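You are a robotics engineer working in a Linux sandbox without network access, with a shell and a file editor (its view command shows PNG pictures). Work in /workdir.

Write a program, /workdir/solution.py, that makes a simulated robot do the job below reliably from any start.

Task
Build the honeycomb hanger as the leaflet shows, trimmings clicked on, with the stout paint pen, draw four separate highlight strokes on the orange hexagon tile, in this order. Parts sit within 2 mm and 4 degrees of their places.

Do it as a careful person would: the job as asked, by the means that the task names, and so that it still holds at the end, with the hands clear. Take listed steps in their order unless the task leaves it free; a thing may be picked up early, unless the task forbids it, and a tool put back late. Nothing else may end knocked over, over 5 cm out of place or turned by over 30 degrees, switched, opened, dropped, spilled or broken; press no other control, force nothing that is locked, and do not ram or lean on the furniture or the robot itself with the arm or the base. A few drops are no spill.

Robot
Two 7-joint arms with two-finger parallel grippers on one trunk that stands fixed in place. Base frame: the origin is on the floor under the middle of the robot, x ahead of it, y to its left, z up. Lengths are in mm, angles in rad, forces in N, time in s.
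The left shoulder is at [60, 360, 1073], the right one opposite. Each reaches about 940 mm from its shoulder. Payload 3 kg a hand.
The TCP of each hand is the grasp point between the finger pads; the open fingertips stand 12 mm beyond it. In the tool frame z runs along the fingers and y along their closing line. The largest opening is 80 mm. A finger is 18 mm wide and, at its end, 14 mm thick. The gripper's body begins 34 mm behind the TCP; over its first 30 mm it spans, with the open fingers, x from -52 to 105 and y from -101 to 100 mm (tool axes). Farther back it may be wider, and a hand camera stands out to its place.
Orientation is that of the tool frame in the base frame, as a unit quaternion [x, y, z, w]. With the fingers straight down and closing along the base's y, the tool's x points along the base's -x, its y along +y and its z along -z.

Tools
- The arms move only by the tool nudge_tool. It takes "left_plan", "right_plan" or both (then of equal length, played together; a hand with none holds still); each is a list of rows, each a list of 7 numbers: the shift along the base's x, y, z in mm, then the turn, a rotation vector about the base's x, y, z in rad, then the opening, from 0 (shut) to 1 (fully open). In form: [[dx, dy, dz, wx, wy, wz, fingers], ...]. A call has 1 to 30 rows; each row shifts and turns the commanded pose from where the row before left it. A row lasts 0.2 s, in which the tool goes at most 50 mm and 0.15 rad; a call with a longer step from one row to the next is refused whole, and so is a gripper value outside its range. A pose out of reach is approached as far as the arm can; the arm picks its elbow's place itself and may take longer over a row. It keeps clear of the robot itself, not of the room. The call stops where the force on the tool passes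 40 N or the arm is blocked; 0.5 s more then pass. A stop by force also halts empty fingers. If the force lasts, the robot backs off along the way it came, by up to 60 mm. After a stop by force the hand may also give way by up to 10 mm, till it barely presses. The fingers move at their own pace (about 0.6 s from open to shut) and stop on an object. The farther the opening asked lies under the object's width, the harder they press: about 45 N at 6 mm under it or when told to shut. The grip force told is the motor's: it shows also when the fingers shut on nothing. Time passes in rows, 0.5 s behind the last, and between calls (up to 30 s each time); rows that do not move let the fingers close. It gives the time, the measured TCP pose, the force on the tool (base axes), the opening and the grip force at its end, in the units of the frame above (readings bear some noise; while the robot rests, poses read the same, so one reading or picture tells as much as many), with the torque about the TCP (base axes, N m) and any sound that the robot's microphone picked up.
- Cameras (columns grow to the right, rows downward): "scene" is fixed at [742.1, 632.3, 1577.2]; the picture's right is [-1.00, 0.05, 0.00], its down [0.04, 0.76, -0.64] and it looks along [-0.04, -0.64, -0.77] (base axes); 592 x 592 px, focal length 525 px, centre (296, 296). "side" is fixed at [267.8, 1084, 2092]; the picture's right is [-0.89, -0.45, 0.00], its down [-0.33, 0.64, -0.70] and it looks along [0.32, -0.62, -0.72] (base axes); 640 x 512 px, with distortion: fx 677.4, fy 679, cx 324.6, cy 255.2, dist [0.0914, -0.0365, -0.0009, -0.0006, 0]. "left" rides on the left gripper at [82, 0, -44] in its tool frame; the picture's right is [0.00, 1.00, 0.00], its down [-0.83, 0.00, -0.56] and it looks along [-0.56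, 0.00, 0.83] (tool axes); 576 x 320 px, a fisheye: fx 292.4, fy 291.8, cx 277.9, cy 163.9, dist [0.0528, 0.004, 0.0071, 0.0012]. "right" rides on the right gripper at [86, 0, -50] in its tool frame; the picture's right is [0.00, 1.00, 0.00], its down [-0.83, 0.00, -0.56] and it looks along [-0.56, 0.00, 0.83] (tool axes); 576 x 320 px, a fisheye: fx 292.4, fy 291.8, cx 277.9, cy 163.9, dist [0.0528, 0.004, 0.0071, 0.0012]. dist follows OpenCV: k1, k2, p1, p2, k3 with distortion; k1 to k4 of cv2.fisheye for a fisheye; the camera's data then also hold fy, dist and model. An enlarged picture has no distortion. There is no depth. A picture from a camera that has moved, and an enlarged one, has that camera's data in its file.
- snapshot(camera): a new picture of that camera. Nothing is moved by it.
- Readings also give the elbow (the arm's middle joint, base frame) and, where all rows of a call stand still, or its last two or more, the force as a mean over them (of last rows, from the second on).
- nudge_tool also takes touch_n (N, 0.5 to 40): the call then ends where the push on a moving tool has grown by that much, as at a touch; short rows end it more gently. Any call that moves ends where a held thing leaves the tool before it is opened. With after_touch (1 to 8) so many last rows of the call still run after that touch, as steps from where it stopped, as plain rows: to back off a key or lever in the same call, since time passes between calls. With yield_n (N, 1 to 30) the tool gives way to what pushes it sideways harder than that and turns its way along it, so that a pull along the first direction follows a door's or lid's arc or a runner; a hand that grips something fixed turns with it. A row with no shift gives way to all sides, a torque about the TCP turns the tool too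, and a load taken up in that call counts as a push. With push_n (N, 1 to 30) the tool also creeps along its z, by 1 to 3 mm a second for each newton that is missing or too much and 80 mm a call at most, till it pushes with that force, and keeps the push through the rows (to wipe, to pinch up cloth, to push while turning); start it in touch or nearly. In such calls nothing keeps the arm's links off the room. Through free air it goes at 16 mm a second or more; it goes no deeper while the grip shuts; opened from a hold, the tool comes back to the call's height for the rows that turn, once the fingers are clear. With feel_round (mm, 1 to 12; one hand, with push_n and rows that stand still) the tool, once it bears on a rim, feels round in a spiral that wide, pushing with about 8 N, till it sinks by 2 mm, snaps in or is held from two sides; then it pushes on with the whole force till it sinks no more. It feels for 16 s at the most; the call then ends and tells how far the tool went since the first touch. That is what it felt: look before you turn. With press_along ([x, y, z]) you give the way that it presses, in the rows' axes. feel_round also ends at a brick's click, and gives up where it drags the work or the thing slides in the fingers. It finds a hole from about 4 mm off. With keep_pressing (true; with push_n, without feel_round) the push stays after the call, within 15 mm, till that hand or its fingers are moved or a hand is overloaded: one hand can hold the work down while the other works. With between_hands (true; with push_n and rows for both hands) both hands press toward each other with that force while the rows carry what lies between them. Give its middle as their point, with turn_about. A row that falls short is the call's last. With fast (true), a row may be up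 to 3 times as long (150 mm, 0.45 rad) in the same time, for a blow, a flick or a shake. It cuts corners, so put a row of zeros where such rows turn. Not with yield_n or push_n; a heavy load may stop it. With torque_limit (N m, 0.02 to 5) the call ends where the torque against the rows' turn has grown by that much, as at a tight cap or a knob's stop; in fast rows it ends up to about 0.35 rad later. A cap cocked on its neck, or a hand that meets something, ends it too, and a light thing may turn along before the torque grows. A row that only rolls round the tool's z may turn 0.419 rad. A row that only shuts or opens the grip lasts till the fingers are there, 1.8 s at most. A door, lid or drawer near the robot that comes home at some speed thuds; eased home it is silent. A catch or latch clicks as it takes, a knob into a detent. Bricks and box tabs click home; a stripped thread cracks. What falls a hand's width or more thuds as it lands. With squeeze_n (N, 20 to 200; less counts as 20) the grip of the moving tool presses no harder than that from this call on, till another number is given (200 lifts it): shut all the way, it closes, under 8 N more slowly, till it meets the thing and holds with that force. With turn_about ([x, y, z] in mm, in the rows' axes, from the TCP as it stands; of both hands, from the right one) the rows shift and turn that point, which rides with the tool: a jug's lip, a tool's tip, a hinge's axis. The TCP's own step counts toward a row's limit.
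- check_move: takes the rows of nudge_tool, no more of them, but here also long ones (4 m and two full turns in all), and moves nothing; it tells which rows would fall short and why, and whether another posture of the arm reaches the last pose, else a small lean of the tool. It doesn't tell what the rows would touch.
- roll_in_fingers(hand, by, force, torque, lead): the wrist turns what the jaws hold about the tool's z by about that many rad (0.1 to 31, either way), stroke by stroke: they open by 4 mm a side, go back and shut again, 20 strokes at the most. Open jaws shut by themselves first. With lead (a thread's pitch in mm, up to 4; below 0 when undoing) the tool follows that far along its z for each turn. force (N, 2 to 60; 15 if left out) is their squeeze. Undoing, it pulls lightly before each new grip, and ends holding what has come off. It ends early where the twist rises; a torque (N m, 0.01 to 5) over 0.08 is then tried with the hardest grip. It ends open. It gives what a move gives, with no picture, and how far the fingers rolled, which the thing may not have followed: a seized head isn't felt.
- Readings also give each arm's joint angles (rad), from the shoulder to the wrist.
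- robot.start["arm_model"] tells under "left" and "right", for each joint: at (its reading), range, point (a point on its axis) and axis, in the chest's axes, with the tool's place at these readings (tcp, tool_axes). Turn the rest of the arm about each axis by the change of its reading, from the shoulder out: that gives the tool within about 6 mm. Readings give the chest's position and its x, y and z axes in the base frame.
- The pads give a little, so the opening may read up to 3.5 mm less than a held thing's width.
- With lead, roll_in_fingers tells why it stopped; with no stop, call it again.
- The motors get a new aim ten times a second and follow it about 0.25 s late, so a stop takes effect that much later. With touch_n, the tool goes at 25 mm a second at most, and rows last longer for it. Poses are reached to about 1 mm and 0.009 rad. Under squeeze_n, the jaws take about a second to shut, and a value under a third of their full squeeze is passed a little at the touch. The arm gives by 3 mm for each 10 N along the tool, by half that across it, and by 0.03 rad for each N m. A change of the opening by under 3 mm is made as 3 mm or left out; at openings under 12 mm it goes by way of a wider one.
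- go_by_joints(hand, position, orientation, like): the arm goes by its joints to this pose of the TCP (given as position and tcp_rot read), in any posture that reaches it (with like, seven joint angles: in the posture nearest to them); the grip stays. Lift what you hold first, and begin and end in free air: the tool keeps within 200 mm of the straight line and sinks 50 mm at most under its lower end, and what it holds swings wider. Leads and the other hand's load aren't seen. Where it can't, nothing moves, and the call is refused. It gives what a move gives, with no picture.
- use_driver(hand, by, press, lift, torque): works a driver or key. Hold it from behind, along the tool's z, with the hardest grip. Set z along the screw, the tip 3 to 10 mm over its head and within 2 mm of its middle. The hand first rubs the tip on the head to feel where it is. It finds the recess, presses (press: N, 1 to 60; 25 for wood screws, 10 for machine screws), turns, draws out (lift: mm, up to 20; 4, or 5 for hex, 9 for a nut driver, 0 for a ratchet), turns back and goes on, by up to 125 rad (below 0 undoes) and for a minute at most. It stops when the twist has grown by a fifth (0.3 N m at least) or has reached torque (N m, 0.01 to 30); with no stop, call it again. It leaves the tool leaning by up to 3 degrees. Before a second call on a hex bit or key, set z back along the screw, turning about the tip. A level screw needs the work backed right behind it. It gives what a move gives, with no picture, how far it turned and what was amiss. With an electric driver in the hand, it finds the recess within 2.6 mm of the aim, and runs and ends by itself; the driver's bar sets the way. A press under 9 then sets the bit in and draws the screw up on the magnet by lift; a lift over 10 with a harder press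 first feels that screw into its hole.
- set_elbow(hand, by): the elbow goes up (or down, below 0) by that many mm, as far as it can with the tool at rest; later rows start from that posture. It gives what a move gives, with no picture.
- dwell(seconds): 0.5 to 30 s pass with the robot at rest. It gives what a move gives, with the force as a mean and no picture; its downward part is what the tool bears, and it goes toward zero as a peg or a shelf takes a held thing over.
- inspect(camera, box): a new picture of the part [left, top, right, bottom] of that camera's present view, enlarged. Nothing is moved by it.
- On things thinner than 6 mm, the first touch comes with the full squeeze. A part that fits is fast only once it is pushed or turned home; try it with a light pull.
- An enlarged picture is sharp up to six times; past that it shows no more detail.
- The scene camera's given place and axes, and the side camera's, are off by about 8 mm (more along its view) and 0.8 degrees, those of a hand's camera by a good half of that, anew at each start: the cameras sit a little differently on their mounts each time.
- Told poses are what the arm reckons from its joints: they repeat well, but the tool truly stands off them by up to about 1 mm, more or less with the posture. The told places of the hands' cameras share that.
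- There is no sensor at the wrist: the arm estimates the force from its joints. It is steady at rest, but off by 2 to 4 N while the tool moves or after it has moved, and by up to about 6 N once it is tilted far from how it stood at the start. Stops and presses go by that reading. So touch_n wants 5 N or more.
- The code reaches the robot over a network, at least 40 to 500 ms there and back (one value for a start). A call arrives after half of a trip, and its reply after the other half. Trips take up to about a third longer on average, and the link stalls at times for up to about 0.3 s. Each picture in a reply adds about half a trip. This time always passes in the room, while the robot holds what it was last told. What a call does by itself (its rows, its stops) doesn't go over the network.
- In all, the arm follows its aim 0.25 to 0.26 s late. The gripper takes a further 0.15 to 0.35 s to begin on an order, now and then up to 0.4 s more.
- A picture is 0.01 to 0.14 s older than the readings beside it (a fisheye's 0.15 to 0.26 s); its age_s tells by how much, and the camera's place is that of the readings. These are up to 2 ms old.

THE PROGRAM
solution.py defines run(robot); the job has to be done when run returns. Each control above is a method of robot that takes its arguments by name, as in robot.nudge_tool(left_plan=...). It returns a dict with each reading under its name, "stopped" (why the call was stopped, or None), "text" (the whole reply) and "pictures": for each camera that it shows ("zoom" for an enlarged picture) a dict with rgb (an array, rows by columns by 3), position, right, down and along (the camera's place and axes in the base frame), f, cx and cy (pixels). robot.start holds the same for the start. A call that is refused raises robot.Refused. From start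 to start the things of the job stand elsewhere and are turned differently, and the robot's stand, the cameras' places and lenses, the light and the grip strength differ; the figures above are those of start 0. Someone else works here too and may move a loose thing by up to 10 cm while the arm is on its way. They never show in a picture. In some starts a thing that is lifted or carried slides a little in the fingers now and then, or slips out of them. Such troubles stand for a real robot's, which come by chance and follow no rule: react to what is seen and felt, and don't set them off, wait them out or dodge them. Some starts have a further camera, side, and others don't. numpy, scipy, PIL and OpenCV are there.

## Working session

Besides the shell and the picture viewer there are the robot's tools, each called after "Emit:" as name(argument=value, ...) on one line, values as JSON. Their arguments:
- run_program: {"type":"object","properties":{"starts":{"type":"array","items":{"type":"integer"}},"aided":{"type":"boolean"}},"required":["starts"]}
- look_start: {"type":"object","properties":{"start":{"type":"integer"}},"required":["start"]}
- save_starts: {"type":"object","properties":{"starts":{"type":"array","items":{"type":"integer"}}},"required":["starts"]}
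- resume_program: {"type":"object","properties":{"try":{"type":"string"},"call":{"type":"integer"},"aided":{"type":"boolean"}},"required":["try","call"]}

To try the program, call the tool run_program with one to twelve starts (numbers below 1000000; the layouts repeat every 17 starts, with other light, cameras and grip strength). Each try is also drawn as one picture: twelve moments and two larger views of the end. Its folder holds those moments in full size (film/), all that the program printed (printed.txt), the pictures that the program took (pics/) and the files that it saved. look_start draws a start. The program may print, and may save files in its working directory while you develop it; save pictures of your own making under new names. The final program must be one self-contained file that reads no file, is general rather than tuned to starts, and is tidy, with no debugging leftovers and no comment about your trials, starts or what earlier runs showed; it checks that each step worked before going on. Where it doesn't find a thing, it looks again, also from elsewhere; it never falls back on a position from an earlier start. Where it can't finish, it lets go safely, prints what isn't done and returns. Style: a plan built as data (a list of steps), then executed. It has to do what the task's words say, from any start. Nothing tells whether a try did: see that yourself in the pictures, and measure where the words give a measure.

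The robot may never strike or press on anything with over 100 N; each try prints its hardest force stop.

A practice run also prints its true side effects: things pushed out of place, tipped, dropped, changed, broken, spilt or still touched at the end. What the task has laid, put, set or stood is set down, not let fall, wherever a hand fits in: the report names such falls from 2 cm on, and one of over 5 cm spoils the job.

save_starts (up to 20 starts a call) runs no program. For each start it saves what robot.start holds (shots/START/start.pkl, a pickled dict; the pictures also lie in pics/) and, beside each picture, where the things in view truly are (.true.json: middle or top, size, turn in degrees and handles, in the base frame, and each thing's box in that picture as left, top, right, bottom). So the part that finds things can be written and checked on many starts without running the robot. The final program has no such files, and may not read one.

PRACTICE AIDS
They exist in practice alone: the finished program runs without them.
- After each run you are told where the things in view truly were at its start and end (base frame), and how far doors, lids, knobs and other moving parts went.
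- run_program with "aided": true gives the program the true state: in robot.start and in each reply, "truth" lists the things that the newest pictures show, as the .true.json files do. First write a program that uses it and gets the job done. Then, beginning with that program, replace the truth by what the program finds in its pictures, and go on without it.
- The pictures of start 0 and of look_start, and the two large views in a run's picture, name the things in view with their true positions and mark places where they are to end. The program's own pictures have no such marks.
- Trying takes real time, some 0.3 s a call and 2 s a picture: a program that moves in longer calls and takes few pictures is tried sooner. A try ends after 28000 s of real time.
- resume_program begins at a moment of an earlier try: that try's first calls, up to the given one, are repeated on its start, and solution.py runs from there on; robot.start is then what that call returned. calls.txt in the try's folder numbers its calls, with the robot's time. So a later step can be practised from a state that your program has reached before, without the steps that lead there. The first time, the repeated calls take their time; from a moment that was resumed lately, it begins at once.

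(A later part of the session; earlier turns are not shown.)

Emit:
run_program(starts=[2000,2001,2002,2003,2004,2005,2006,2007,2008,2009,2010,2011])

```text
start 2000: the program ran to its end; ended at 473 s after 286 calls; force stops 0; side effects: none; picture: runs/045_start2000/film.png
truly, at the start (base frame, mm): honeycomb frame middle [826.0, 153.0, 753.0], turned -2.0 degrees; teal hexagon tile middle [644.0, -283.0, 747.0], turned 54.0 degrees; orange hexagon tile middle [703.0, 447.0, 747.0], turned -77.0 degrees; white hexagon tile middle [634.0, 100.0, 747.0], turned 72.0 degrees; red bead middle [665.0, 204.0, 747.0], turned -89.0 degrees; small sunflower middle [747.0, 17.0, 747.0], turned 17.0 degrees; gingham bow middle [867.0, -160.0, 748.0], turned 80.0 degrees; resin bee middle [803.0, 300.0, 747.0], turned 95.0 degrees; stout paint pen middle [859.0, -332.0, 811.0], turned -68.0 degrees; pen stand middle [859.0, -333.0, 763.0], turned -68.0 degrees
truly, at the end (base frame, mm): honeycomb frame middle [681.0, -23.0, 753.0], turned -1.0 degrees; teal hexagon tile middle [621.0, -40.0, 753.0], turned 59.0 degrees; orange hexagon tile middle [680.0, -76.0, 753.0], turned -1.0 degrees; white hexagon tile middle [740.0, -43.0, 753.0], turned -1.0 degrees; red bead middle [680.0, -53.0, 767.0], turned -89.0 degrees; small sunflower middle [740.0, -43.0, 768.0], turned 35.0 degrees; gingham bow middle [681.0, -9.0, 768.0], turned -1.0 degrees; resin bee middle [622.0, -40.0, 768.0], turned -2.0 degrees; stout paint pen middle [860.0, -332.0, 812.0], turned -73.0 degrees
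done

start 2001: the program ran to its end; ended at 480 s after 285 calls; force stops 0; side effects: none; picture: runs/045_start2001/film.png
truly, at the start (base frame, mm): honeycomb frame middle [812.0, -81.0, 753.0], turned 14.0 degrees; teal hexagon tile middle [768.0, -273.0, 747.0], turned -173.0 degrees; orange hexagon tile middle [823.0, 304.0, 747.0], turned 94.0 degrees; white hexagon tile middle [805.0, 198.0, 747.0], turned -50.0 degrees; red bead middle [587.0, -93.0, 747.0], turned 28.0 degrees; small sunflower middle [607.0, -159.0, 747.0], turned 164.0 degrees; gingham bow middle [659.0, 147.0, 748.0], turned -93.0 degrees; resin bee middle [610.0, 236.0, 747.0], turned -117.0 degrees; stout paint pen middle [828.0, -373.0, 811.0], turned -55.0 degrees; pen stand middle [827.0, -374.0, 763.0], turned -55.0 degrees
truly, at the end (base frame, mm): honeycomb frame middle [664.0, 0.0, 753.0], turned 14.0 degrees; teal hexagon tile middle [611.0, -33.0, 753.0], turned 135.0 degrees; orange hexagon tile middle [677.0, -51.0, 753.0], turned 15.0 degrees; white hexagon tile middle [725.0, -4.0, 753.0], turned -46.0 degrees; red bead middle [671.0, -30.0, 767.0], turned 22.0 degrees; small sunflower middle [726.0, -4.0, 768.0], turned 158.0 degrees; gingham bow middle [660.0, 13.0, 768.0], turned 13.0 degrees; resin bee middle [611.0, -33.0, 768.0], turned 14.0 degrees; stout paint pen middle [828.0, -372.0, 812.0], turned -35.0 degrees
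click the bow on: the left hand did not get there (stopped in row 10 (left hand): the held thing left the tool; the commanded pose is now the measured one)
the bow fell
done

start 2002: the program ran to its end; ended at 561 s after 282 calls; force stops 0; side effects: none; picture: runs/045_start2002/film.png
truly, at the start (base frame, mm): honeycomb frame middle [742.0, 99.0, 753.0], turned -157.0 degrees; teal hexagon tile middle [884.0, -133.0, 747.0], turned 80.0 degrees; orange hexagon tile middle [772.0, 361.0, 747.0], turned 2.0 degrees; white hexagon tile middle [661.0, 413.0, 747.0], turned -1.0 degrees; red bead middle [665.0, 279.0, 747.0], turned 123.0 degrees; small sunflower middle [673.0, -347.0, 747.0], turned 15.0 degrees; gingham bow middle [733.0, -123.0, 748.0], turned 79.0 degrees; resin bee middle [804.0, 261.0, 747.0], turned -51.0 degrees; stout paint pen middle [764.0, -249.0, 811.0], turned -80.0 degrees; pen stand middle [763.0, -250.0, 763.0], turned -80.0 degrees
truly, at the end (base frame, mm): honeycomb frame middle [660.0, 3.0, 753.0], turned -157.0 degrees; teal hexagon tile middle [707.0, 44.0, 753.0], turned 83.0 degrees; orange hexagon tile middle [639.0, 52.0, 753.0], turned -157.0 degrees; white hexagon tile middle [598.0, -3.0, 753.0], turned -37.0 degrees; red bead middle [648.0, 31.0, 767.0], turned 126.0 degrees; small sunflower middle [598.0, -3.0, 768.0], turned 22.0 degrees; gingham bow middle [665.0, -9.0, 768.0], turned -156.0 degrees; resin bee middle [707.0, 44.0, 768.0], turned -157.0 degrees; stout paint pen middle [765.0, -249.0, 812.0], turned -85.0 degrees
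done

start 2003: the program ran to its end; ended at 1147 s after 636 calls; force stops 0; side effects: none; picture: runs/045_start2003/film.png
truly, at the start (base frame, mm): honeycomb frame middle [858.0, 135.0, 753.0], turned 76.0 degrees; teal hexagon tile middle [822.0, -199.0, 747.0], turned 54.0 degrees; orange hexagon tile middle [751.0, 345.0, 747.0], turned 78.0 degrees; white hexagon tile middle [637.0, 324.0, 747.0], turned 19.0 degrees; red bead middle [646.0, 60.0, 747.0], turned 78.0 degrees; small sunflower middle [731.0, -23.0, 747.0], turned 178.0 degrees; gingham bow middle [675.0, -238.0, 748.0], turned 54.0 degrees; resin bee middle [666.0, 236.0, 747.0], turned 111.0 degrees; stout paint pen middle [681.0, -350.0, 811.0], turned -114.0 degrees; pen stand middle [679.0, -351.0, 763.0], turned -114.0 degrees
truly, at the end (base frame, mm): honeycomb frame middle [679.0, 105.0, 753.0], turned 76.0 degrees; teal hexagon tile middle [682.0, 43.0, 753.0], turned 76.0 degrees; orange hexagon tile middle [730.0, 93.0, 753.0], turned 76.0 degrees; white hexagon tile middle [711.0, 158.0, 753.0], turned 16.0 degrees; red bead middle [709.0, 98.0, 767.0], turned 74.0 degrees; small sunflower middle [711.0, 158.0, 768.0], turned -175.0 degrees; gingham bow middle [665.0, 109.0, 768.0], turned 76.0 degrees; resin bee middle [683.0, 43.0, 768.0], turned 77.0 degrees; stout paint pen middle [682.0, -351.0, 812.0], turned -21.0 degrees; pen stand middle [680.0, -351.0, 763.0], turned -114.0 degrees
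lay the orange tile into the frame: the left hand did not get there (stopped in row 5 (left hand): the held thing left the tool; the commanded pose is now the measured one)
the orange tile fell
lay the teal tile into the frame: the right hand did not get there (stopped in row 14 (right hand): the held thing left the tool; the commanded pose is now the measured one)
the teal tile fell
draw stroke 1: the right hand did not get there (stopped in row 17 (right hand): the held thing left the tool; the commanded pose is now the measured one)
the pen fell
draw stroke 1: the pen leaves no stroke
draw stroke 1: the pen leaves no stroke
draw stroke 1: the pen leaves no stroke
draw stroke 1: the pen has slid in the fingers
draw stroke 1: the pen leaves no stroke
draw stroke 1: the pen leaves no stroke
not done: draw stroke 1; draw stroke 2; draw stroke 3; draw stroke 4; put the pen back; put the pen stand back

start 2004: the program ran to its end; ended at 523 s after 292 calls; force stops 0; side effects: none; picture: runs/045_start2004/film.png
truly, at the start (base frame, mm): honeycomb frame middle [845.0, 22.0, 753.0], turned -165.0 degrees; teal hexagon tile middle [673.0, -330.0, 747.0], turned 112.0 degrees; orange hexagon tile middle [746.0, 240.0, 747.0], turned -3.0 degrees; white hexagon tile middle [671.0, -6.0, 747.0], turned 6.0 degrees; red bead middle [627.0, 168.0, 747.0], turned -12.0 degrees; small sunflower middle [672.0, -143.0, 747.0], turned 103.0 degrees; gingham bow middle [602.0, -102.0, 748.0], turned 101.0 degrees; resin bee middle [853.0, 313.0, 747.0], turned -33.0 degrees; stout paint pen middle [776.0, -299.0, 811.0], turned -101.0 degrees; pen stand middle [775.0, -300.0, 763.0], turned -101.0 degrees
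truly, at the end (base frame, mm): honeycomb frame middle [671.0, -20.0, 753.0], turned -166.0 degrees; teal hexagon tile middle [723.0, 13.0, 753.0], turned 75.0 degrees; orange hexagon tile middle [657.0, 31.0, 753.0], turned -165.0 degrees; white hexagon tile middle [609.0, -17.0, 753.0], turned -45.0 degrees; red bead middle [663.0, 9.0, 767.0], turned -17.0 degrees; small sunflower middle [609.0, -17.0, 768.0], turned 122.0 degrees; gingham bow middle [674.0, -34.0, 768.0], turned -165.0 degrees; resin bee middle [723.0, 13.0, 768.0], turned -166.0 degrees; stout paint pen middle [777.0, -300.0, 812.0], turned -101.0 degrees; pen stand middle [775.0, -300.0, 763.0], turned -101.0 degrees
done

start 2005: the program ran to its end; ended at 647 s after 353 calls; force stops 0; side effects: none; picture: runs/045_start2005/film.png
truly, at the start (base frame, mm): honeycomb frame middle [771.0, 68.0, 753.0], turned 2.0 degrees; teal hexagon tile middle [784.0, -407.0, 747.0], turned 106.0 degrees; orange hexagon tile middle [820.0, 255.0, 747.0], turned -13.0 degrees; white hexagon tile middle [649.0, 258.0, 747.0], turned -110.0 degrees; red bead middle [743.0, 229.0, 747.0], turned -46.0 degrees; small sunflower middle [738.0, -102.0, 747.0], turned 85.0 degrees; gingham bow middle [896.0, -175.0, 748.0], turned 124.0 degrees; resin bee middle [687.0, -95.0, 747.0], turned 79.0 degrees; stout paint pen middle [707.0, -205.0, 811.0], turned -82.0 degrees; pen stand middle [707.0, -206.0, 763.0], turned -82.0 degrees
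truly, at the end (base frame, mm): honeycomb frame middle [668.0, 38.0, 753.0], turned 1.0 degrees; teal hexagon tile middle [609.0, 18.0, 753.0], turned 122.0 degrees; orange hexagon tile middle [670.0, -15.0, 753.0], turned 2.0 degrees; white hexagon tile middle [728.0, 21.0, 753.0], turned -119.0 degrees; red bead middle [669.0, 7.0, 767.0], turned -44.0 degrees; small sunflower middle [727.0, 21.0, 768.0], turned 108.0 degrees; gingham bow middle [668.0, 52.0, 768.0], turned 1.0 degrees; resin bee middle [609.0, 18.0, 768.0], turned 1.0 degrees; stout paint pen middle [709.0, -206.0, 812.0], turned -67.0 degrees; pen stand middle [709.0, -207.0, 763.0], turned -82.0 degrees
click the bow on: the bow does not sit right on its peg
done

start 2006: the program ran to its end; ended at 603 s after 367 calls; force stops 0; side effects: none; picture: runs/045_start2006/film.png
truly, at the start (base frame, mm): honeycomb frame middle [775.0, 27.0, 753.0], turned -138.0 degrees; teal hexagon tile middle [808.0, -455.0, 747.0], turned 72.0 degrees; orange hexagon tile middle [672.0, 268.0, 747.0], turned -52.0 degrees; white hexagon tile middle [856.0, 298.0, 747.0], turned -22.0 degrees; red bead middle [839.0, 191.0, 747.0], turned 76.0 degrees; small sunflower middle [808.0, -161.0, 747.0], turned -71.0 degrees; gingham bow middle [929.0, -320.0, 748.0], turned 37.0 degrees; resin bee middle [736.0, 346.0, 747.0], turned 31.0 degrees; stout paint pen middle [820.0, -327.0, 811.0], turned -101.0 degrees; pen stand middle [819.0, -327.0, 763.0], turned -101.0 degrees
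truly, at the end (base frame, mm): honeycomb frame middle [698.0, -31.0, 753.0], turned -126.0 degrees; teal hexagon tile middle [717.0, 28.0, 753.0], turned 54.0 degrees; orange hexagon tile middle [655.0, 0.0, 753.0], turned -126.0 degrees; white hexagon tile middle [649.0, -67.0, 753.0], turned -6.0 degrees; red bead middle [673.0, -13.0, 767.0], turned 71.0 degrees; small sunflower middle [648.0, -68.0, 768.0], turned -53.0 degrees; gingham bow middle [709.0, -39.0, 768.0], turned -126.0 degrees; resin bee middle [717.0, 28.0, 768.0], turned -125.0 degrees; stout paint pen middle [819.0, -324.0, 812.0], turned -115.0 degrees
lay the orange tile into the frame: the left hand did not get there (stopped in row 16 (left hand): the held thing left the tool; the commanded pose is now the measured one)
the orange tile fell
done

start 2007: the program ran to its end; ended at 538 s after 286 calls; force stops 0; side effects: none; picture: runs/045_start2007/film.png
truly, at the start (base frame, mm): honeycomb frame middle [743.0, 27.0, 753.0], turned -82.0 degrees; teal hexagon tile middle [648.0, -302.0, 747.0], turned 93.0 degrees; orange hexagon tile middle [692.0, 266.0, 747.0], turned 164.0 degrees; white hexagon tile middle [761.0, 362.0, 747.0], turned 64.0 degrees; red bead middle [718.0, 190.0, 747.0], turned -65.0 degrees; small sunflower middle [790.0, -200.0, 747.0], turned 29.0 degrees; gingham bow middle [702.0, -134.0, 748.0], turned 16.0 degrees; resin bee middle [823.0, 241.0, 747.0], turned 120.0 degrees; stout paint pen middle [816.0, -307.0, 811.0], turned -78.0 degrees; pen stand middle [816.0, -308.0, 763.0], turned -78.0 degrees
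truly, at the end (base frame, mm): honeycomb frame middle [703.0, 2.0, 753.0], turned -81.0 degrees; teal hexagon tile middle [676.0, 57.0, 753.0], turned 98.0 degrees; orange hexagon tile middle [651.0, -6.0, 753.0], turned -81.0 degrees; white hexagon tile middle [693.0, -59.0, 753.0], turned 38.0 degrees; red bead middle [673.0, -3.0, 767.0], turned -67.0 degrees; small sunflower middle [693.0, -59.0, 768.0], turned 63.0 degrees; gingham bow middle [717.0, 4.0, 768.0], turned -82.0 degrees; resin bee middle [676.0, 58.0, 768.0], turned -82.0 degrees; stout paint pen middle [818.0, -307.0, 812.0], turned -83.0 degrees
done

start 2008: the program ran to its end; ended at 449 s after 282 calls; force stops 0; side effects: none; picture: runs/045_start2008/film.png
truly, at the start (base frame, mm): honeycomb frame middle [819.0, -61.0, 753.0], turned -97.0 degrees; teal hexagon tile middle [620.0, -8.0, 747.0], turned -45.0 degrees; orange hexagon tile middle [753.0, 400.0, 747.0], turned -147.0 degrees; white hexagon tile middle [601.0, 146.0, 747.0], turned -109.0 degrees; red bead middle [762.0, 266.0, 747.0], turned -141.0 degrees; small sunflower middle [697.0, 207.0, 747.0], turned -112.0 degrees; gingham bow middle [658.0, -138.0, 748.0], turned 22.0 degrees; resin bee middle [682.0, 296.0, 747.0], turned -14.0 degrees; stout paint pen middle [781.0, -257.0, 811.0], turned -129.0 degrees; pen stand middle [780.0, -257.0, 763.0], turned -129.0 degrees
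truly, at the end (base frame, mm): honeycomb frame middle [729.0, 57.0, 753.0], turned -98.0 degrees; teal hexagon tile middle [719.0, 118.0, 753.0], turned -38.0 degrees; orange hexagon tile middle [676.0, 63.0, 753.0], turned -98.0 degrees; white hexagon tile middle [702.0, 1.0, 753.0], turned -97.0 degrees; red bead middle [698.0, 61.0, 767.0], turned -135.0 degrees; small sunflower middle [702.0, 1.0, 768.0], turned -134.0 degrees; gingham bow middle [742.0, 55.0, 768.0], turned -98.0 degrees; resin bee middle [718.0, 118.0, 768.0], turned -98.0 degrees; stout paint pen middle [782.0, -257.0, 812.0], turned -129.0 degrees
done

start 2009: the program ran to its end; ended at 590 s after 336 calls; force stops 0; side effects: none; picture: runs/045_start2009/film.png
truly, at the start (base frame, mm): honeycomb frame middle [822.0, -57.0, 753.0], turned -84.0 degrees; teal hexagon tile middle [762.0, -263.0, 747.0], turned 76.0 degrees; orange hexagon tile middle [682.0, 139.0, 747.0], turned -151.0 degrees; white hexagon tile middle [893.0, 158.0, 747.0], turned 109.0 degrees; red bead middle [630.0, -46.0, 747.0], turned 42.0 degrees; small sunflower middle [658.0, -259.0, 747.0], turned 66.0 degrees; gingham bow middle [849.0, -272.0, 748.0], turned 86.0 degrees; resin bee middle [644.0, -139.0, 747.0], turned 62.0 degrees; stout paint pen middle [822.0, -380.0, 811.0], turned -103.0 degrees; pen stand middle [821.0, -381.0, 763.0], turned -103.0 degrees; leaflet middle [1062.0, 10.0, 873.0], turned -86.0 degrees
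truly, at the end (base frame, mm): honeycomb frame middle [717.0, -3.0, 753.0], turned -98.0 degrees; teal hexagon tile middle [707.0, 58.0, 753.0], turned 83.0 degrees; orange hexagon tile middle [665.0, 4.0, 753.0], turned -97.0 degrees; white hexagon tile middle [691.0, -59.0, 753.0], turned 84.0 degrees; red bead middle [687.0, 1.0, 767.0], turned 41.0 degrees; small sunflower middle [691.0, -59.0, 768.0], turned 83.0 degrees; gingham bow middle [731.0, -5.0, 768.0], turned -98.0 degrees; resin bee middle [706.0, 58.0, 768.0], turned -97.0 degrees; stout paint pen middle [823.0, -380.0, 812.0], turned -103.0 degrees
lay the white tile into the frame: the left hand did not get there (stopped in row 19 (left hand): the held thing left the tool; the commanded pose is now the measured one)
the white tile fell
done

start 2010: the program ran to its end; ended at 543 s after 301 calls; force stops 0; side effects: none; picture: runs/045_start2010/film.png
truly, at the start (base frame, mm): honeycomb frame middle [781.0, 108.0, 753.0], turned -2.0 degrees; teal hexagon tile middle [713.0, -60.0, 747.0], turned 51.0 degrees; orange hexagon tile middle [911.0, 322.0, 747.0], turned -70.0 degrees; white hexagon tile middle [725.0, 315.0, 747.0], turned -73.0 degrees; red bead middle [771.0, 498.0, 747.0], turned 178.0 degrees; small sunflower middle [862.0, -81.0, 747.0], turned -36.0 degrees; gingham bow middle [618.0, -61.0, 748.0], turned 0.0 degrees; resin bee middle [804.0, 359.0, 747.0], turned -53.0 degrees; stout paint pen middle [697.0, -261.0, 811.0], turned -109.0 degrees; pen stand middle [696.0, -262.0, 763.0], turned -109.0 degrees
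truly, at the end (base frame, mm): honeycomb frame middle [658.0, 75.0, 753.0], turned -14.0 degrees; teal hexagon tile middle [597.0, 71.0, 753.0], turned 46.0 degrees; orange hexagon tile middle [646.0, 24.0, 753.0], turned -13.0 degrees; white hexagon tile middle [711.0, 43.0, 753.0], turned -74.0 degrees; red bead middle [651.0, 45.0, 767.0], turned 125.0 degrees; small sunflower middle [711.0, 43.0, 768.0], turned -13.0 degrees; gingham bow middle [662.0, 88.0, 768.0], turned -12.0 degrees; resin bee middle [596.0, 71.0, 768.0], turned -14.0 degrees; stout paint pen middle [698.0, -262.0, 812.0], turned -104.0 degrees; pen stand middle [696.0, -262.0, 763.0], turned -109.0 degrees
truly, parts that move: top drawer tower drawer slides from 0 (shut) to 304 (open) mm: 0 at the start, 0 to 0 on the way, 0 at the end
done

start 2011: the program ran to its end; ended at 487 s after 292 calls; force stops 0; side effects: none; picture: runs/045_start2011/film.png
truly, at the start (base frame, mm): honeycomb frame middle [821.0, -96.0, 753.0], turned -94.0 degrees; teal hexagon tile middle [703.0, -341.0, 747.0], turned -89.0 degrees; orange hexagon tile middle [774.0, 299.0, 747.0], turned 7.0 degrees; white hexagon tile middle [789.0, 80.0, 747.0], turned -27.0 degrees; red bead middle [858.0, 155.0, 747.0], turned -45.0 degrees; small sunflower middle [642.0, -170.0, 747.0], turned -40.0 degrees; gingham bow middle [650.0, -83.0, 748.0], turned 139.0 degrees; resin bee middle [631.0, 44.0, 747.0], turned -144.0 degrees; stout paint pen middle [866.0, -356.0, 811.0], turned -128.0 degrees; pen stand middle [865.0, -356.0, 763.0], turned -128.0 degrees
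truly, at the end (base frame, mm): honeycomb frame middle [717.0, -23.0, 753.0], turned -94.0 degrees; teal hexagon tile middle [702.0, 38.0, 753.0], turned -94.0 degrees; orange hexagon tile middle [665.0, -20.0, 753.0], turned -94.0 degrees; white hexagon tile middle [694.0, -80.0, 753.0], turned -34.0 degrees; red bead middle [687.0, -20.0, 767.0], turned -58.0 degrees; small sunflower middle [695.0, -80.0, 768.0], turned -58.0 degrees; gingham bow middle [731.0, -23.0, 768.0], turned -94.0 degrees; resin bee middle [702.0, 38.0, 768.0], turned -94.0 degrees; stout paint pen middle [866.0, -355.0, 812.0], turned -123.0 degrees
done
```

View /workdir/runs/045_start2003/film.png

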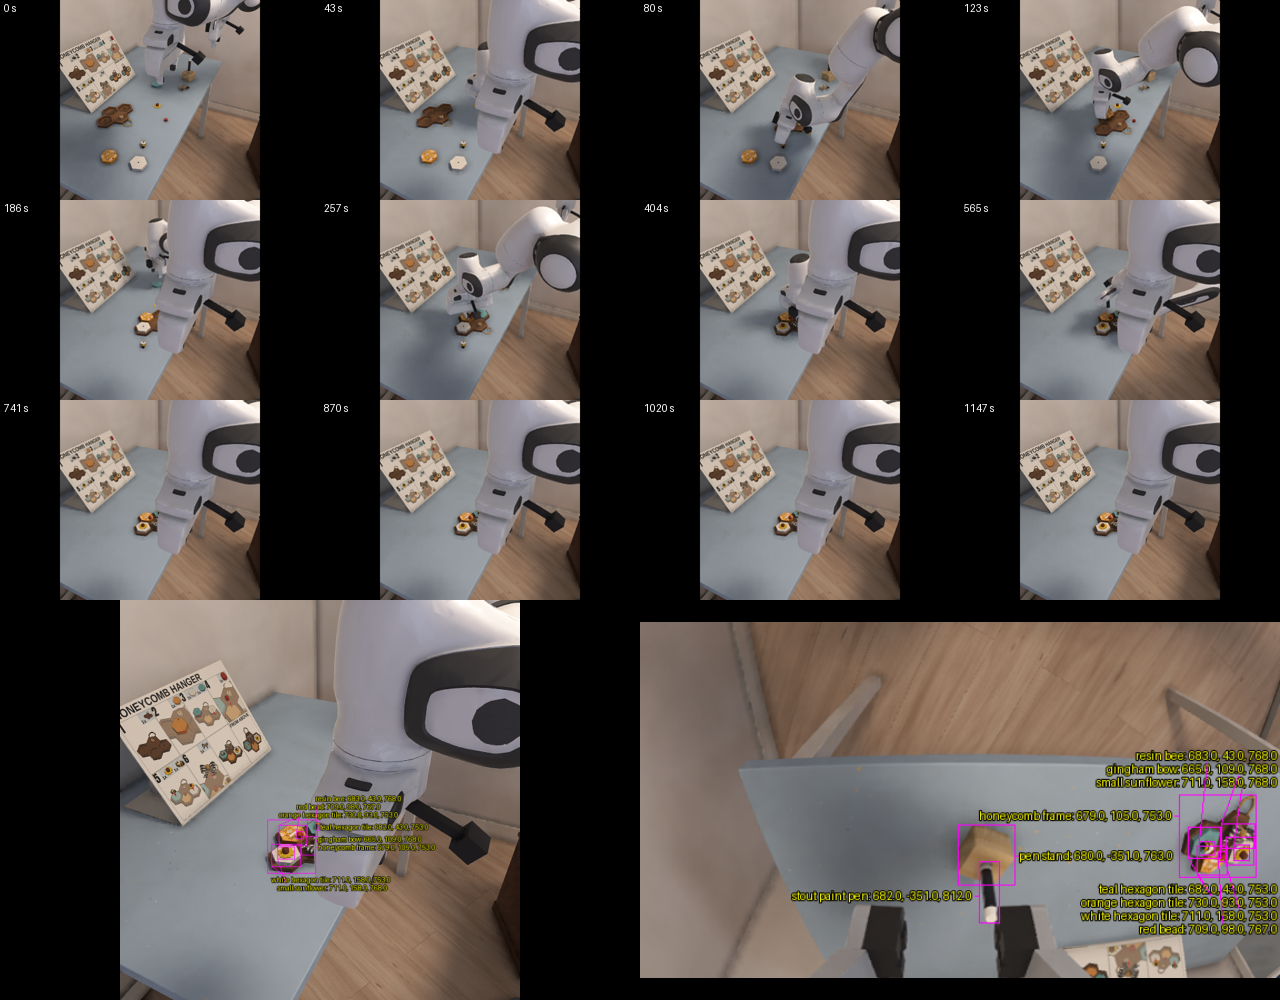

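```bash
cd /workdir; wc -l runs/045_start2003/calls.txt; head -5 runs/045_start2003/calls.txt | cut -c1-300; awk 'NR>=300 && NR<=420' runs/045_start2003/calls.txt | cut -c1-170
```

```text
636 runs/045_start2003/calls.txt
1 2.1 s nudge_tool
2 4.8 s nudge_tool
3 7.5 s nudge_tool
4 7.7 s inspect
5 8.2 s inspect
300 535.4 s nudge_tool
301 535.6 s inspect
302 537.5 s nudge_tool
303 537.8 s inspect
304 538.2 s inspect
305 538.7 s inspect
306 540.7 s nudge_tool
307 542.0 s nudge_tool
308 543.4 s nudge_tool
309 544.9 s nudge_tool
310 547.2 s nudge_tool
311 553.5 s nudge_tool
312 555.6 s nudge_tool
313 555.9 s inspect
314 556.3 s inspect
315 556.9 s inspect
316 558.9 s nudge_tool
317 560.2 s nudge_tool
318 561.7 s nudge_tool
319 563.1 s nudge_tool
320 565.4 s nudge_tool
321 571.7 s nudge_tool
322 573.9 s nudge_tool
323 574.4 s inspect
324 574.8 s inspect
325 575.3 s inspect
326 577.3 s nudge_tool
327 578.6 s nudge_tool
328 580.0 s nudge_tool
329 581.5 s nudge_tool
330 583.8 s nudge_tool
331 590.6 s nudge_tool
332 592.8 s nudge_tool
333 593.0 s inspect
334 593.5 s inspect
335 594.0 s inspect
336 596.0 s nudge_tool
337 597.3 s nudge_tool
338 598.6 s nudge_tool
339 600.0 s nudge_tool
340 602.1 s nudge_tool
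341 608.8 s nudge_tool
342 610.9 s nudge_tool
343 611.1 s inspect
344 611.6 s inspect
345 612.1 s inspect
346 618.8 s nudge_tool
347 619.0 s inspect
348 619.4 s inspect
349 622.2 s nudge_tool
350 623.5 s nudge_tool
351 625.1 s nudge_tool
352 630.4 s nudge_tool
353 632.6 s nudge_tool
354 634.5 s nudge_tool
355 634.7 s inspect
356 637.0 s nudge_tool
357 637.2 s inspect
358 638.3 s nudge_tool
359 640.8 s nudge_tool
360 641.1 s inspect
361 643.4 s nudge_tool
362 643.6 s inspect
363 645.9 s nudge_tool
364 646.2 s inspect
365 652.5 s nudge_tool
366 652.8 s inspect
367 654.8 s nudge_tool
368 655.0 s inspect
369 655.4 s inspect
370 656.0 s inspect
371 658.2 s nudge_tool
372 659.5 s nudge_tool
373 660.8 s nudge_tool
374 662.4 s nudge_tool
375 664.7 s nudge_tool
376 671.1 s nudge_tool
377 673.2 s nudge_tool
378 673.4 s inspect
379 673.9 s inspect
380 674.4 s inspect
381 676.6 s nudge_tool
382 678.0 s nudge_tool
383 679.3 s nudge_tool
384 680.8 s nudge_tool
385 683.2 s nudge_tool
386 689.5 s nudge_tool
387 691.6 s nudge_tool
388 691.8 s inspect
389 692.3 s inspect
390 692.8 s inspect
391 695.0 s nudge_tool
392 696.3 s nudge_tool
393 697.7 s nudge_tool
394 699.0 s nudge_tool
395 701.8 s nudge_tool
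396 708.5 s nudge_tool
397 710.7 s nudge_tool
398 710.9 s inspect
399 711.3 s inspect
400 711.9 s inspect
401 714.1 s nudge_tool
402 715.4 s nudge_tool
403 716.8 s nudge_tool
404 718.3 s nudge_tool
405 720.9 s nudge_tool
406 727.6 s nudge_tool
407 729.7 s nudge_tool
408 730.0 s inspect
409 730.4 s inspect
410 730.9 s inspect
411 737.6 s nudge_tool
412 737.8 s inspect
413 738.2 s inspect
414 741.0 s nudge_tool
415 742.6 s nudge_tool
416 743.9 s nudge_tool
417 749.3 s nudge_tool
418 751.4 s nudge_tool
419 753.4 s nudge_tool
420 753.6 s inspect
```

```bash
cd /workdir && ls runs/045_start2003/pics | grep png | tr '\n' ' ' | cut -c1-3000; echo; cat runs/045_start2003/pics/305_zoom.json 2>/dev/null | head -c 600; cat tmp/p2.py; sed -n 1,170p dev/dbg.py
```

```text
000_left.png 000_right.png 000_scene.png 000_side.png 005_zoom.png 006_zoom.png 007_zoom.png 008_zoom.png 009_zoom.png 010_zoom.png 012_zoom.png 013_zoom.png 014_zoom.png 017_zoom.png 021_zoom.png 022_zoom.png 023_zoom.png 024_zoom.png 025_zoom.png 028_zoom.png 031_zoom.png 034_zoom.png 042_zoom.png 046_zoom.png 050_zoom.png 058_zoom.png 062_zoom.png 065_zoom.png 068_zoom.png 075_zoom.png 076_zoom.png 079_zoom.png 082_zoom.png 085_zoom.png 087_zoom.png 088_zoom.png 097_zoom.png 098_zoom.png 102_zoom.png 105_zoom.png 107_zoom.png 110_zoom.png 111_zoom.png 118_zoom.png 119_zoom.png 127_zoom.png 128_zoom.png 132_zoom.png 135_zoom.png 137_zoom.png 143_zoom.png 144_zoom.png 147_zoom.png 150_zoom.png 152_zoom.png 154_zoom.png 155_zoom.png 164_zoom.png 165_zoom.png 168_zoom.png 172_zoom.png 174_zoom.png 176_zoom.png 177_zoom.png 186_zoom.png 187_zoom.png 191_zoom.png 194_zoom.png 196_zoom.png 198_zoom.png 199_zoom.png 208_zoom.png 209_zoom.png 216_zoom.png 217_zoom.png 220_zoom.png 223_zoom.png 225_zoom.png 228_zoom.png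 229_zoom.png 237_zoom.png 238_zoom.png 245_zoom.png 246_zoom.png 249_zoom.png 253_zoom.png 255_zoom.png 259_zoom.png 260_zoom.png 269_zoom.png 270_zoom.png 277_zoom.png 278_zoom.png 281_zoom.png 284_zoom.png 286_zoom.png 288_zoom.png 294_zoom.png 295_zoom.png 296_zoom.png 299_zoom.png 303_zoom.png 310_zoom.png 314_zoom.png 317_zoom.png 319_zoom.png 322_zoom.png 323_zoom.png 331_zoom.png 334_zoom.png 337_zoom.png 339_zoom.png 341_zoom.png 344_zoom.png 346_zoom.png 347_zoom.png 348_zoom.png 356_zoom.png 357_zoom.png 358_zoom.png 367_zoom.png 368_zoom.png 369_zoom.png 377_zoom.png 378_zoom.png 379_zoom.png 388_zoom.png 389_zoom.png 390_zoom.png 392_zoom.png 393_zoom.png 401_zoom.png 403_zoom.png 406_zoom.png 408_zoom.png 410_zoom.png 412_zoom.png 414_zoom.png 415_zoom.png 416_zoom.png 425_zoom.png 426_zoom.png 427_zoom.png 435_zoom.png 436_zoom.png 437_zoom.png 446_zoom.png 447_zoom.png 448_zoom.png 456_zoom.png 457_zoom.png 458_zoom.png 460_zoom.png 461_zoom.png 469_zoom.png 471_zoom.png 474_zoom.png 476_zoom.png 478_zoom.png 480_zoom.png 482_zoom.png 483_zoom.png 484_zoom.png 493_zoom.png 494_zoom.png 495_zoom.png 503_zoom.png 504_zoom.png 505_zoom.png 514_zoom.png 515_zoom.png 516_zoom.png 524_zoom.png 525_zoom.png 526_zoom.png 528_zoom.png 529_zoom.png 537_zoom.png 539_zoom.png 542_zoom.png 544_zoom.png 547_zoom.png 549_zoom.png 550_zoom.png 557_zoom.png 559_zoom.png 562_zoom.png 564_zoom.png 567_zoom.png 569_zoom.png 571_zoom.png 572_zoom.png 573_zoom.png 581_zoom.png 582_zoom.png 583_zoom.png 591_zoom.png 592_zoom.png 593_zoom.png 602_zoom.png 603_zoom.png 604_zoom.png 612_zoom.png 613_zoom.png 614_zoom.png 616_zoom.png 617_zoom.png 625_zoom.png 627_zoom.png 630_zoom.png 632_zoom.png 634_zoom.png 636_zoom.png 638_zoom.png 639_zoom.png 640_zoom.png 648_zoom.png 649_zoom.png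 650_zoom.png 659_zoom.png 660_zoom.png 661_zoom.png 669_zoom.png 670_zoom.png 671_zoom.png 679_zoom.png 680_zoom.png 681_zoom.png 683_zoom.png 684_zoom.png 692_zoom

import pickle,numpy as np,cv2,sys,glob
ims=[]
for a in sys.argv[1:]:
    run,calls=a.split(':'); T=pickle.load(open(glob.glob('/workdir/runs/'+run+'*')[0]+'/tape.pkl','rb'))
    for k in calls.split(','):
        k=int(k)
        while T[k][0]!='inspect': k+=1
        i=cv2.imdecode(T[k][2]['pictures']['zoom']['rgb'],1)[...,::-1]; ims.append(cv2.resize(i,(int(i.shape[1]*480/i.shape[0]),480),interpolation=cv2.INTER_AREA))
cv2.imwrite('/workdir/tmp/a.png',np.hstack(ims))


import pickle as _pk, sys as _sys, time as _time
np.set_printoptions(precision=2, suppress=True, linewidth=160)
_LOG = []
_NAMES={'honeycomb frame':'frame','teal hexagon tile':'teal','orange hexagon tile':'orange','white hexagon tile':'white','red bead':'bead','small sunflower':'sunflower','gingham bow':'bow','resin bee':'bee','stout paint pen':'pen','pen stand':'stand'}
_TRUTH = {}
_N = [0, 0.0]
def _truth(reply):
    for t in reply.get('truth') or ():
        if t['name'] in _NAMES:
            k=_NAMES[t['name']]; T=pose(t['centre'][0],t['centre'][1],t['foot_top_z'][0],t['yaw']*DEG)
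            if k=='frame': T=T@pose(0,-19.3)
            if k=='bow': T=T@pose(0,11.7)
            _TRUTH[k]=(T,_N[0],t)
def _who(n=2, count=3):
    f=_sys._getframe(n); out=[]
    while f and len(out)<count:
        if f.f_code.co_name not in ('follow','move','play','rest','look','_look','_logged_look','call','_logged_fit','fit','<genexpr>'): out.append(f.f_code.co_name)
        f=f.f_back
    return '<'.join(out)
_DROPS='@DROPS@'.split(); _SEED=int(_DROPS.pop(0)) if _DROPS else 0
_TAPE=[]; _QUIET=[False]; _print=print
_OUT=[]
def print(*a,**k):
    line=' '.join(map(str,a)); _OUT.append(line); ex=_sys.exc_info()[1]
    if ex is not None and not isinstance(ex,Trouble):
        import traceback; _print('BUG',''.join(traceback.format_exception(ex)[-5:]))
    if not _QUIET[0] and not line.startswith(('#','   ')) and 'TEST:' not in line: _print(f'@{_N[0]}',line[:170])
def _pack(rep): return {**rep,'pictures':{c:{**p,'rgb':cv2.imencode('.png',p['rgb'])[1]} for c,p in rep.get('pictures',{}).items()}}
def _unpack(rep): return {**rep,'pictures':{c:{**p,'rgb':cv2.imdecode(p['rgb'],1)} for c,p in rep['pictures'].items()}}
class _Spy:
    def __init__(self, robot):
        self.r=robot; self.start=robot.start; self.Refused=robot.Refused; self.old=[]
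        if robot.start['t']>0 and len(open('/workdir/dev/resume.txt').read().split())==2:
            run_,n=open('/workdir/dev/resume.txt').read().split()
            tape=_pk.load(open(f'/workdir/runs/{run_}/tape.pkl','rb')); self.start=_unpack(tape[0][2]); self.old=tape[1:int(n)+1]
            assert abs(self.old[-1][2].get('t',robot.start['t'])-robot.start['t'])<1.5,(self.old[-1][2].get('t'),robot.start['t'])
        _TAPE.append(('start',{},_pack(self.start)))
    def __getattr__(self, name):
        fn=getattr(self.r,name)
        def call(**k):
            drop=False
            if name=='nudge_tool' and _DROPS:
                f=_sys._getframe(1); chain=[]; job=None
                while f:
                    chain.append(f.f_code.co_name)
                    if f.f_code.co_name=='carry': job=f.f_locals['self']
                    f=f.f_back
                key=job and job.load.name+('back' if 'return_pen' in chain else '')
                side='left_plan' if 'left_plan' in k else 'right_plan'; rows=k[side]
                if key in _DROPS and len(rows)>8:
                    _DROPS.remove(key); rng=np.random.default_rng(int(abs(self.start['left_position'][0])*10)+len(_DROPS)+_SEED)
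                    n=int(rng.integers(max(4,len(rows)//2-1),len(rows)-3)); rows=[list(r) for r in rows[:n+2]]
                    for r in rows[n-2:]: r[6]=min(1,(max(job.load.gap,15)+14)/80)
                    k={**k,side:rows}; drop=True
            if self.old:
                nm,k0,rep=self.old.pop(0); rep=_unpack(rep); _QUIET[0]=len(self.old)>1
                if nm!=name or repr(k0)[:60]!=repr(k)[:60]: _print('DIVERGED',_N[0]+1,nm,name)
            else: _QUIET[0]=False; rep=fn(**k)
            if drop: rep={**rep,'stopped':'TEST: the held thing left the tool'}
            _TAPE.append((name,k,_pack(rep))); _N[0]+=1; _N[1]=rep.get('t',_N[1]); _truth(rep)
            if name=='nudge_tool':
                side='left' if 'left_plan' in k else 'right'; rows=np.array(k[side+'_plan'])
                T=np.eye(4); T[:3,:3]=Rotation.from_quat(rep[side+'_tcp_rot']).as_matrix(); T[:3,3]=rep[side+'_position']; st=stance_of(T)
                extra=[l for l in rep['text'].split('\n') if not l.startswith(('left_','right_','t:','chest','truth','left joints','right joints','stopped'))]
                print(f"#{_N[0]} t{_N[1]:.0f} {_who(1)} {side[0]} {len(rows)}r", {a:b for a,b in k.items() if 'plan' not in a} or '', '->', np.round(st[:3],1), np.round(st[3:]/DEG,1), 'gap',rep[side+'_finger_gap'],int(rep[side+'_grip_force']),'F',np.array(rep[side+'_force']), (rep['stopped'] or '').split('hand): ')[-1][:60].replace('the force on the tool changed by as much as was asked; the c','TOUCH'), ' '.join(extra)[:200])
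            return rep
        return call
_look = Hand.look
def _logged_look(self, *a, **k):
    v = _look(self, *a, **k)
    _LOG.append(dict(hand=self.side, f=v.f, centre=v.centre, camera=v.camera, gap=self.gap, tool=v.tool, mount=self.mount, correction=self.correction.copy(), tag=_who(1), call=_N[0]))
    return v
Hand.look = _logged_look
_fit = Scout.fit
def _logged_fit(self, hand, name, guess, *a, **k):
    t0=_time.process_time(); g=_fit(self, hand, name, guess, *a, **k); e=_LOG[-1]
    e.update(name=name, guess=guess, args=a[:3], pose=g.pose, quality=g.quality, at=dict(self.bench.at))
    err=''
    if name in _TRUTH and _TRUTH[name][1]==_N[0]:
        T=_TRUTH[name][0]; e['truth']=T; P=KINDS[name].period; R=pose(yaw=-stance_of(hand.tool)[3])[:3,:3]
        err=f"err(fwd,left,up) {R@(g.pose[:3,3]-T[:3,3])} {wrap(yaw_of(g.pose)-yaw_of(T),P)/DEG if P else 0:.1f}"
    print(f"#{_N[0]} L{len(_LOG)-1} {_who(1)} {hand.side[0]} {name} q{g.quality:.2f} n0", np.round(g.pose[:3,3],1), f"yaw{yaw_of(g.pose)/DEG:.1f} lean{lean_of(g.pose)/DEG:.1f} d{norm(g.pose[:3,3]-guess[:3,3]):.1f}", err, f"{_time.process_time()-t0:.1f}s")
    return g
Scout.fit = _logged_fit
_sf = Scout.sight_fallen
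def _logged_sf(self, hand, name, point):
    t0=_time.process_time(); ok=_sf(self, hand, name, point); e=_LOG[-1]; T=self.bench.at.get(name) if ok else None; t=_TRUTH.get(name)
    e.update(name=name, point=point, pose=T, at=dict(self.bench.at), truth=t and t[2])
    print(f"#{_N[0]} L{len(_LOG)-1} FALLEN {_who(2)} {hand.side[0]} {name} at {np.round(point)}", ok and f"mid {np.round(KINDS[name].middle(T),1)} yaw{yaw_of(T)/DEG:.0f} lean{lean_of(T)/DEG:.0f}", 'true', t and t[1]==_N[0] and (t[2]['centre'],t[2]['yaw'],t[2].get('tilt'),t[2]['foot_top_z']), f"{_time.process_time()-t0:.1f}s")
    return ok
Scout.sight_fallen = _logged_sf
_shift = Job.shift
def _logged_shift(self, m):
    print(f"   MOVE {m.name} {m.hold.hand.side} heading{m.hold.stance[3]/DEG:.0f} {m.hold.grip} lift{m.lift} -> {m.goal[:3,3]}"); _shift(self, m)
Job.shift = _logged_shift
_app = Job.approach
def _approach(self, hand, stance):
    _app(self, hand, stance); print('   approach miss', hand.tool[:3,3]-stance[:3], (stance_of(hand.tool)[3:]-hand.wound(stance)[3:]+np.pi)%(2*np.pi)/DEG-180, 'held', self.load.held[:3,3] if self.load else '')
Job.approach = _approach
def _dropper(fn):
    def wrapped(self, *a):
        load=self.load; hit=[d for d in _DROPS if d.startswith(load.name+'@')]
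        if hit and not _QUIET[0]:
            _DROPS.remove(hit[0]); x,y,z=map(float,hit[0].split('@')[1].split(',')); self.line_up() if load.name!='pen' else 0
            goal=load.stance_at(apply(self.bench.at['frame'],[x,y,z]),load.hand.stance)
            self.follow(load.hand,at_height(goal,load.hand.stance[2]),goal,step=10,rest=3); load.hand.grip(max(load.gap,15)+14); load.hand.rest(5)
            self.follow(load.hand,raised(goal,60 if load.name!='pen' else 80),step=10); load.hand.grip(0); load.hand.settle_grip(); raise Trouble('TEST: dropped')
        return fn(self,*a)
    return wrapped
_take_up=Job.take_up
def _slide_up(self,name,hold):
    _take_up(self,name,hold); hit=[d for d in _DROPS if d.startswith(name+'~')]
    if hit and not _QUIET[0]:
        _DROPS.remove(hit[0]); h=hold.hand; h.grip(30); self.follow(h,raised(h.stance,float(hit[0].split('~')[1])),step=8,rest=3); h.grip(0); h.settle_grip()
        print('TEST: slid'); by=float(hit[0].split('~')[1])
        def once(hand,st,**k):
            del self.follow; self.follow(hand,raised(st,-by),**k)
        self.follow=once
Job.take_up=_slide_up
Job.thread=_dropper(Job.thread); Job.view_tile=_dropper(Job.view_tile)
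_push = Job.push
def _logged_push(self, name, hand, start, end):
    print(f"PUSH {name} {hand.side} {start[:3]} h{start[3]/DEG:.0f} t{start[4]/DEG:.0f} by {(end-start)[:2]}"); _push(self, name, hand, start, end)
Job.push = _logged_push
_run = run
def _transplant(spy):
    """Replays an earlier try with its own code, then goes on with this code after a trouble."""
    run_,n,_=open('/workdir/dev/resume.txt').read().split(); n=int(n); d=f'/workdir/runs/{run_}'
    G={'print':lambda *a:None}; exec(compile(open(d+'/solution.py').read().split('import pickle as _pk')[0],'old','exec'),G)
    tape=_pk.load(open(d+'/tape.pkl','rb'))
    class Stop(BaseException): pass
    class R:
        start=_unpack(tape[0][2]); Refused=KeyError; k=0
        def __getattr__(s,name):
            def fn(**k):
                if s.k>=n: raise Stop
                s.k+=1; assert tape[s.k][0]==name,(s.k,name); return _unpack(tape[s.k][2])
            return fn
    old=G['Job'](R()); lost=set()
    srch=old.search
    def search(names,*a,**k):
        at={m:old.bench.at[m] for m in names if m in old.bench.at}
        try: return srch(names,*a,**k)
        except Stop: old.bench.at.update(at); old.lost|=set(names); raise
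    old.search=search; ov=old.overlook; tones={}
    def overlook(h,l):
        c=ov(h,l); tones[h]=Chart(c.view,740).table_tone; return c
    old.overlook=overlook
    try:
        for i,step in enumerate(G['PLAN']): old.attempt(step)
    except Stop: pass
    spy.start=R.start; job=Job(spy); _N[0]=n; _TAPE[:]=tape[:n+1]
    for k,v in vars(old).items():
        if k not in ('robot','hands','bench','planner','search','overlook'): setattr(job,k,v)
    vars(job.bench).update(vars(old.bench)); job.bench.tabulated=None; m=dict(zip(old.hands,job.hands))
    for a,b in m.items(): vars(b).update({k:v for k,v in vars(a).items() if k!='robot'}); b.read(spy.r.start) if b.side+'_position' in spy.r.start else 0; b.aim=b.tool; b.stance=b.wound(stance_of(b.tool))
    job.placed={k:(m[h],s) for k,(h,s) in job.placed.items()}
    job.table_tones={m[h]:t for h,t in tones.items()}
    if job.load: job.load.__class__=Load; job.load.hand=m[job.load.hand]
    def again(job): job.clear_hands(); job.search(job.lost)
    left=list(itertools.dropwhile(job.attempt,[Step('again',again)]+PLAN[i:])); job.attempt(LEAVE); print('left',[s.text for s in left])
def run(robot):
    try: (_transplant if robot.start['t']>0 and len(open('/workdir/dev/resume.txt').read().split())==3 else _run)(_Spy(robot))
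    finally:
        open('debug.txt','w').write('\n'.join(_OUT)+'\n')
        _pk.dump(_LOG, open('log.pkl', 'wb')); _pk.dump(_TAPE, open('tape.pkl', 'wb'))
```

```bash
cd /workdir && cat > tmp/mont.py <<'EOF'
import cv2,sys,numpy as np,glob
d=glob.glob('/workdir/runs/'+sys.argv[1]+'*')[0]; ims=[]
for k in sys.argv[2].split(','):
    im=cv2.imread(f'{d}/pics/{int(k):03d}_zoom.png'); im=cv2.resize(im,(400,400),interpolation=cv2.INTER_AREA); cv2.putText(im,k,(4,18),0,.6,(255,0,0),2); ims.append(im)
n=int(sys.argv[3]) if len(sys.argv)>3 else 4
ims+=[0*ims[0]]*(-len(ims)%n)
cv2.imwrite('/workdir/tmp/a.png',np.vstack([np.hstack(ims[i:i+n]) for i in range(0,len(ims),n)]))
EOF
python3 tmp/mont.py 045_start2003 346,347,348,356,358,369,379,390,416,458,526,614
```

```text
(no output)
```

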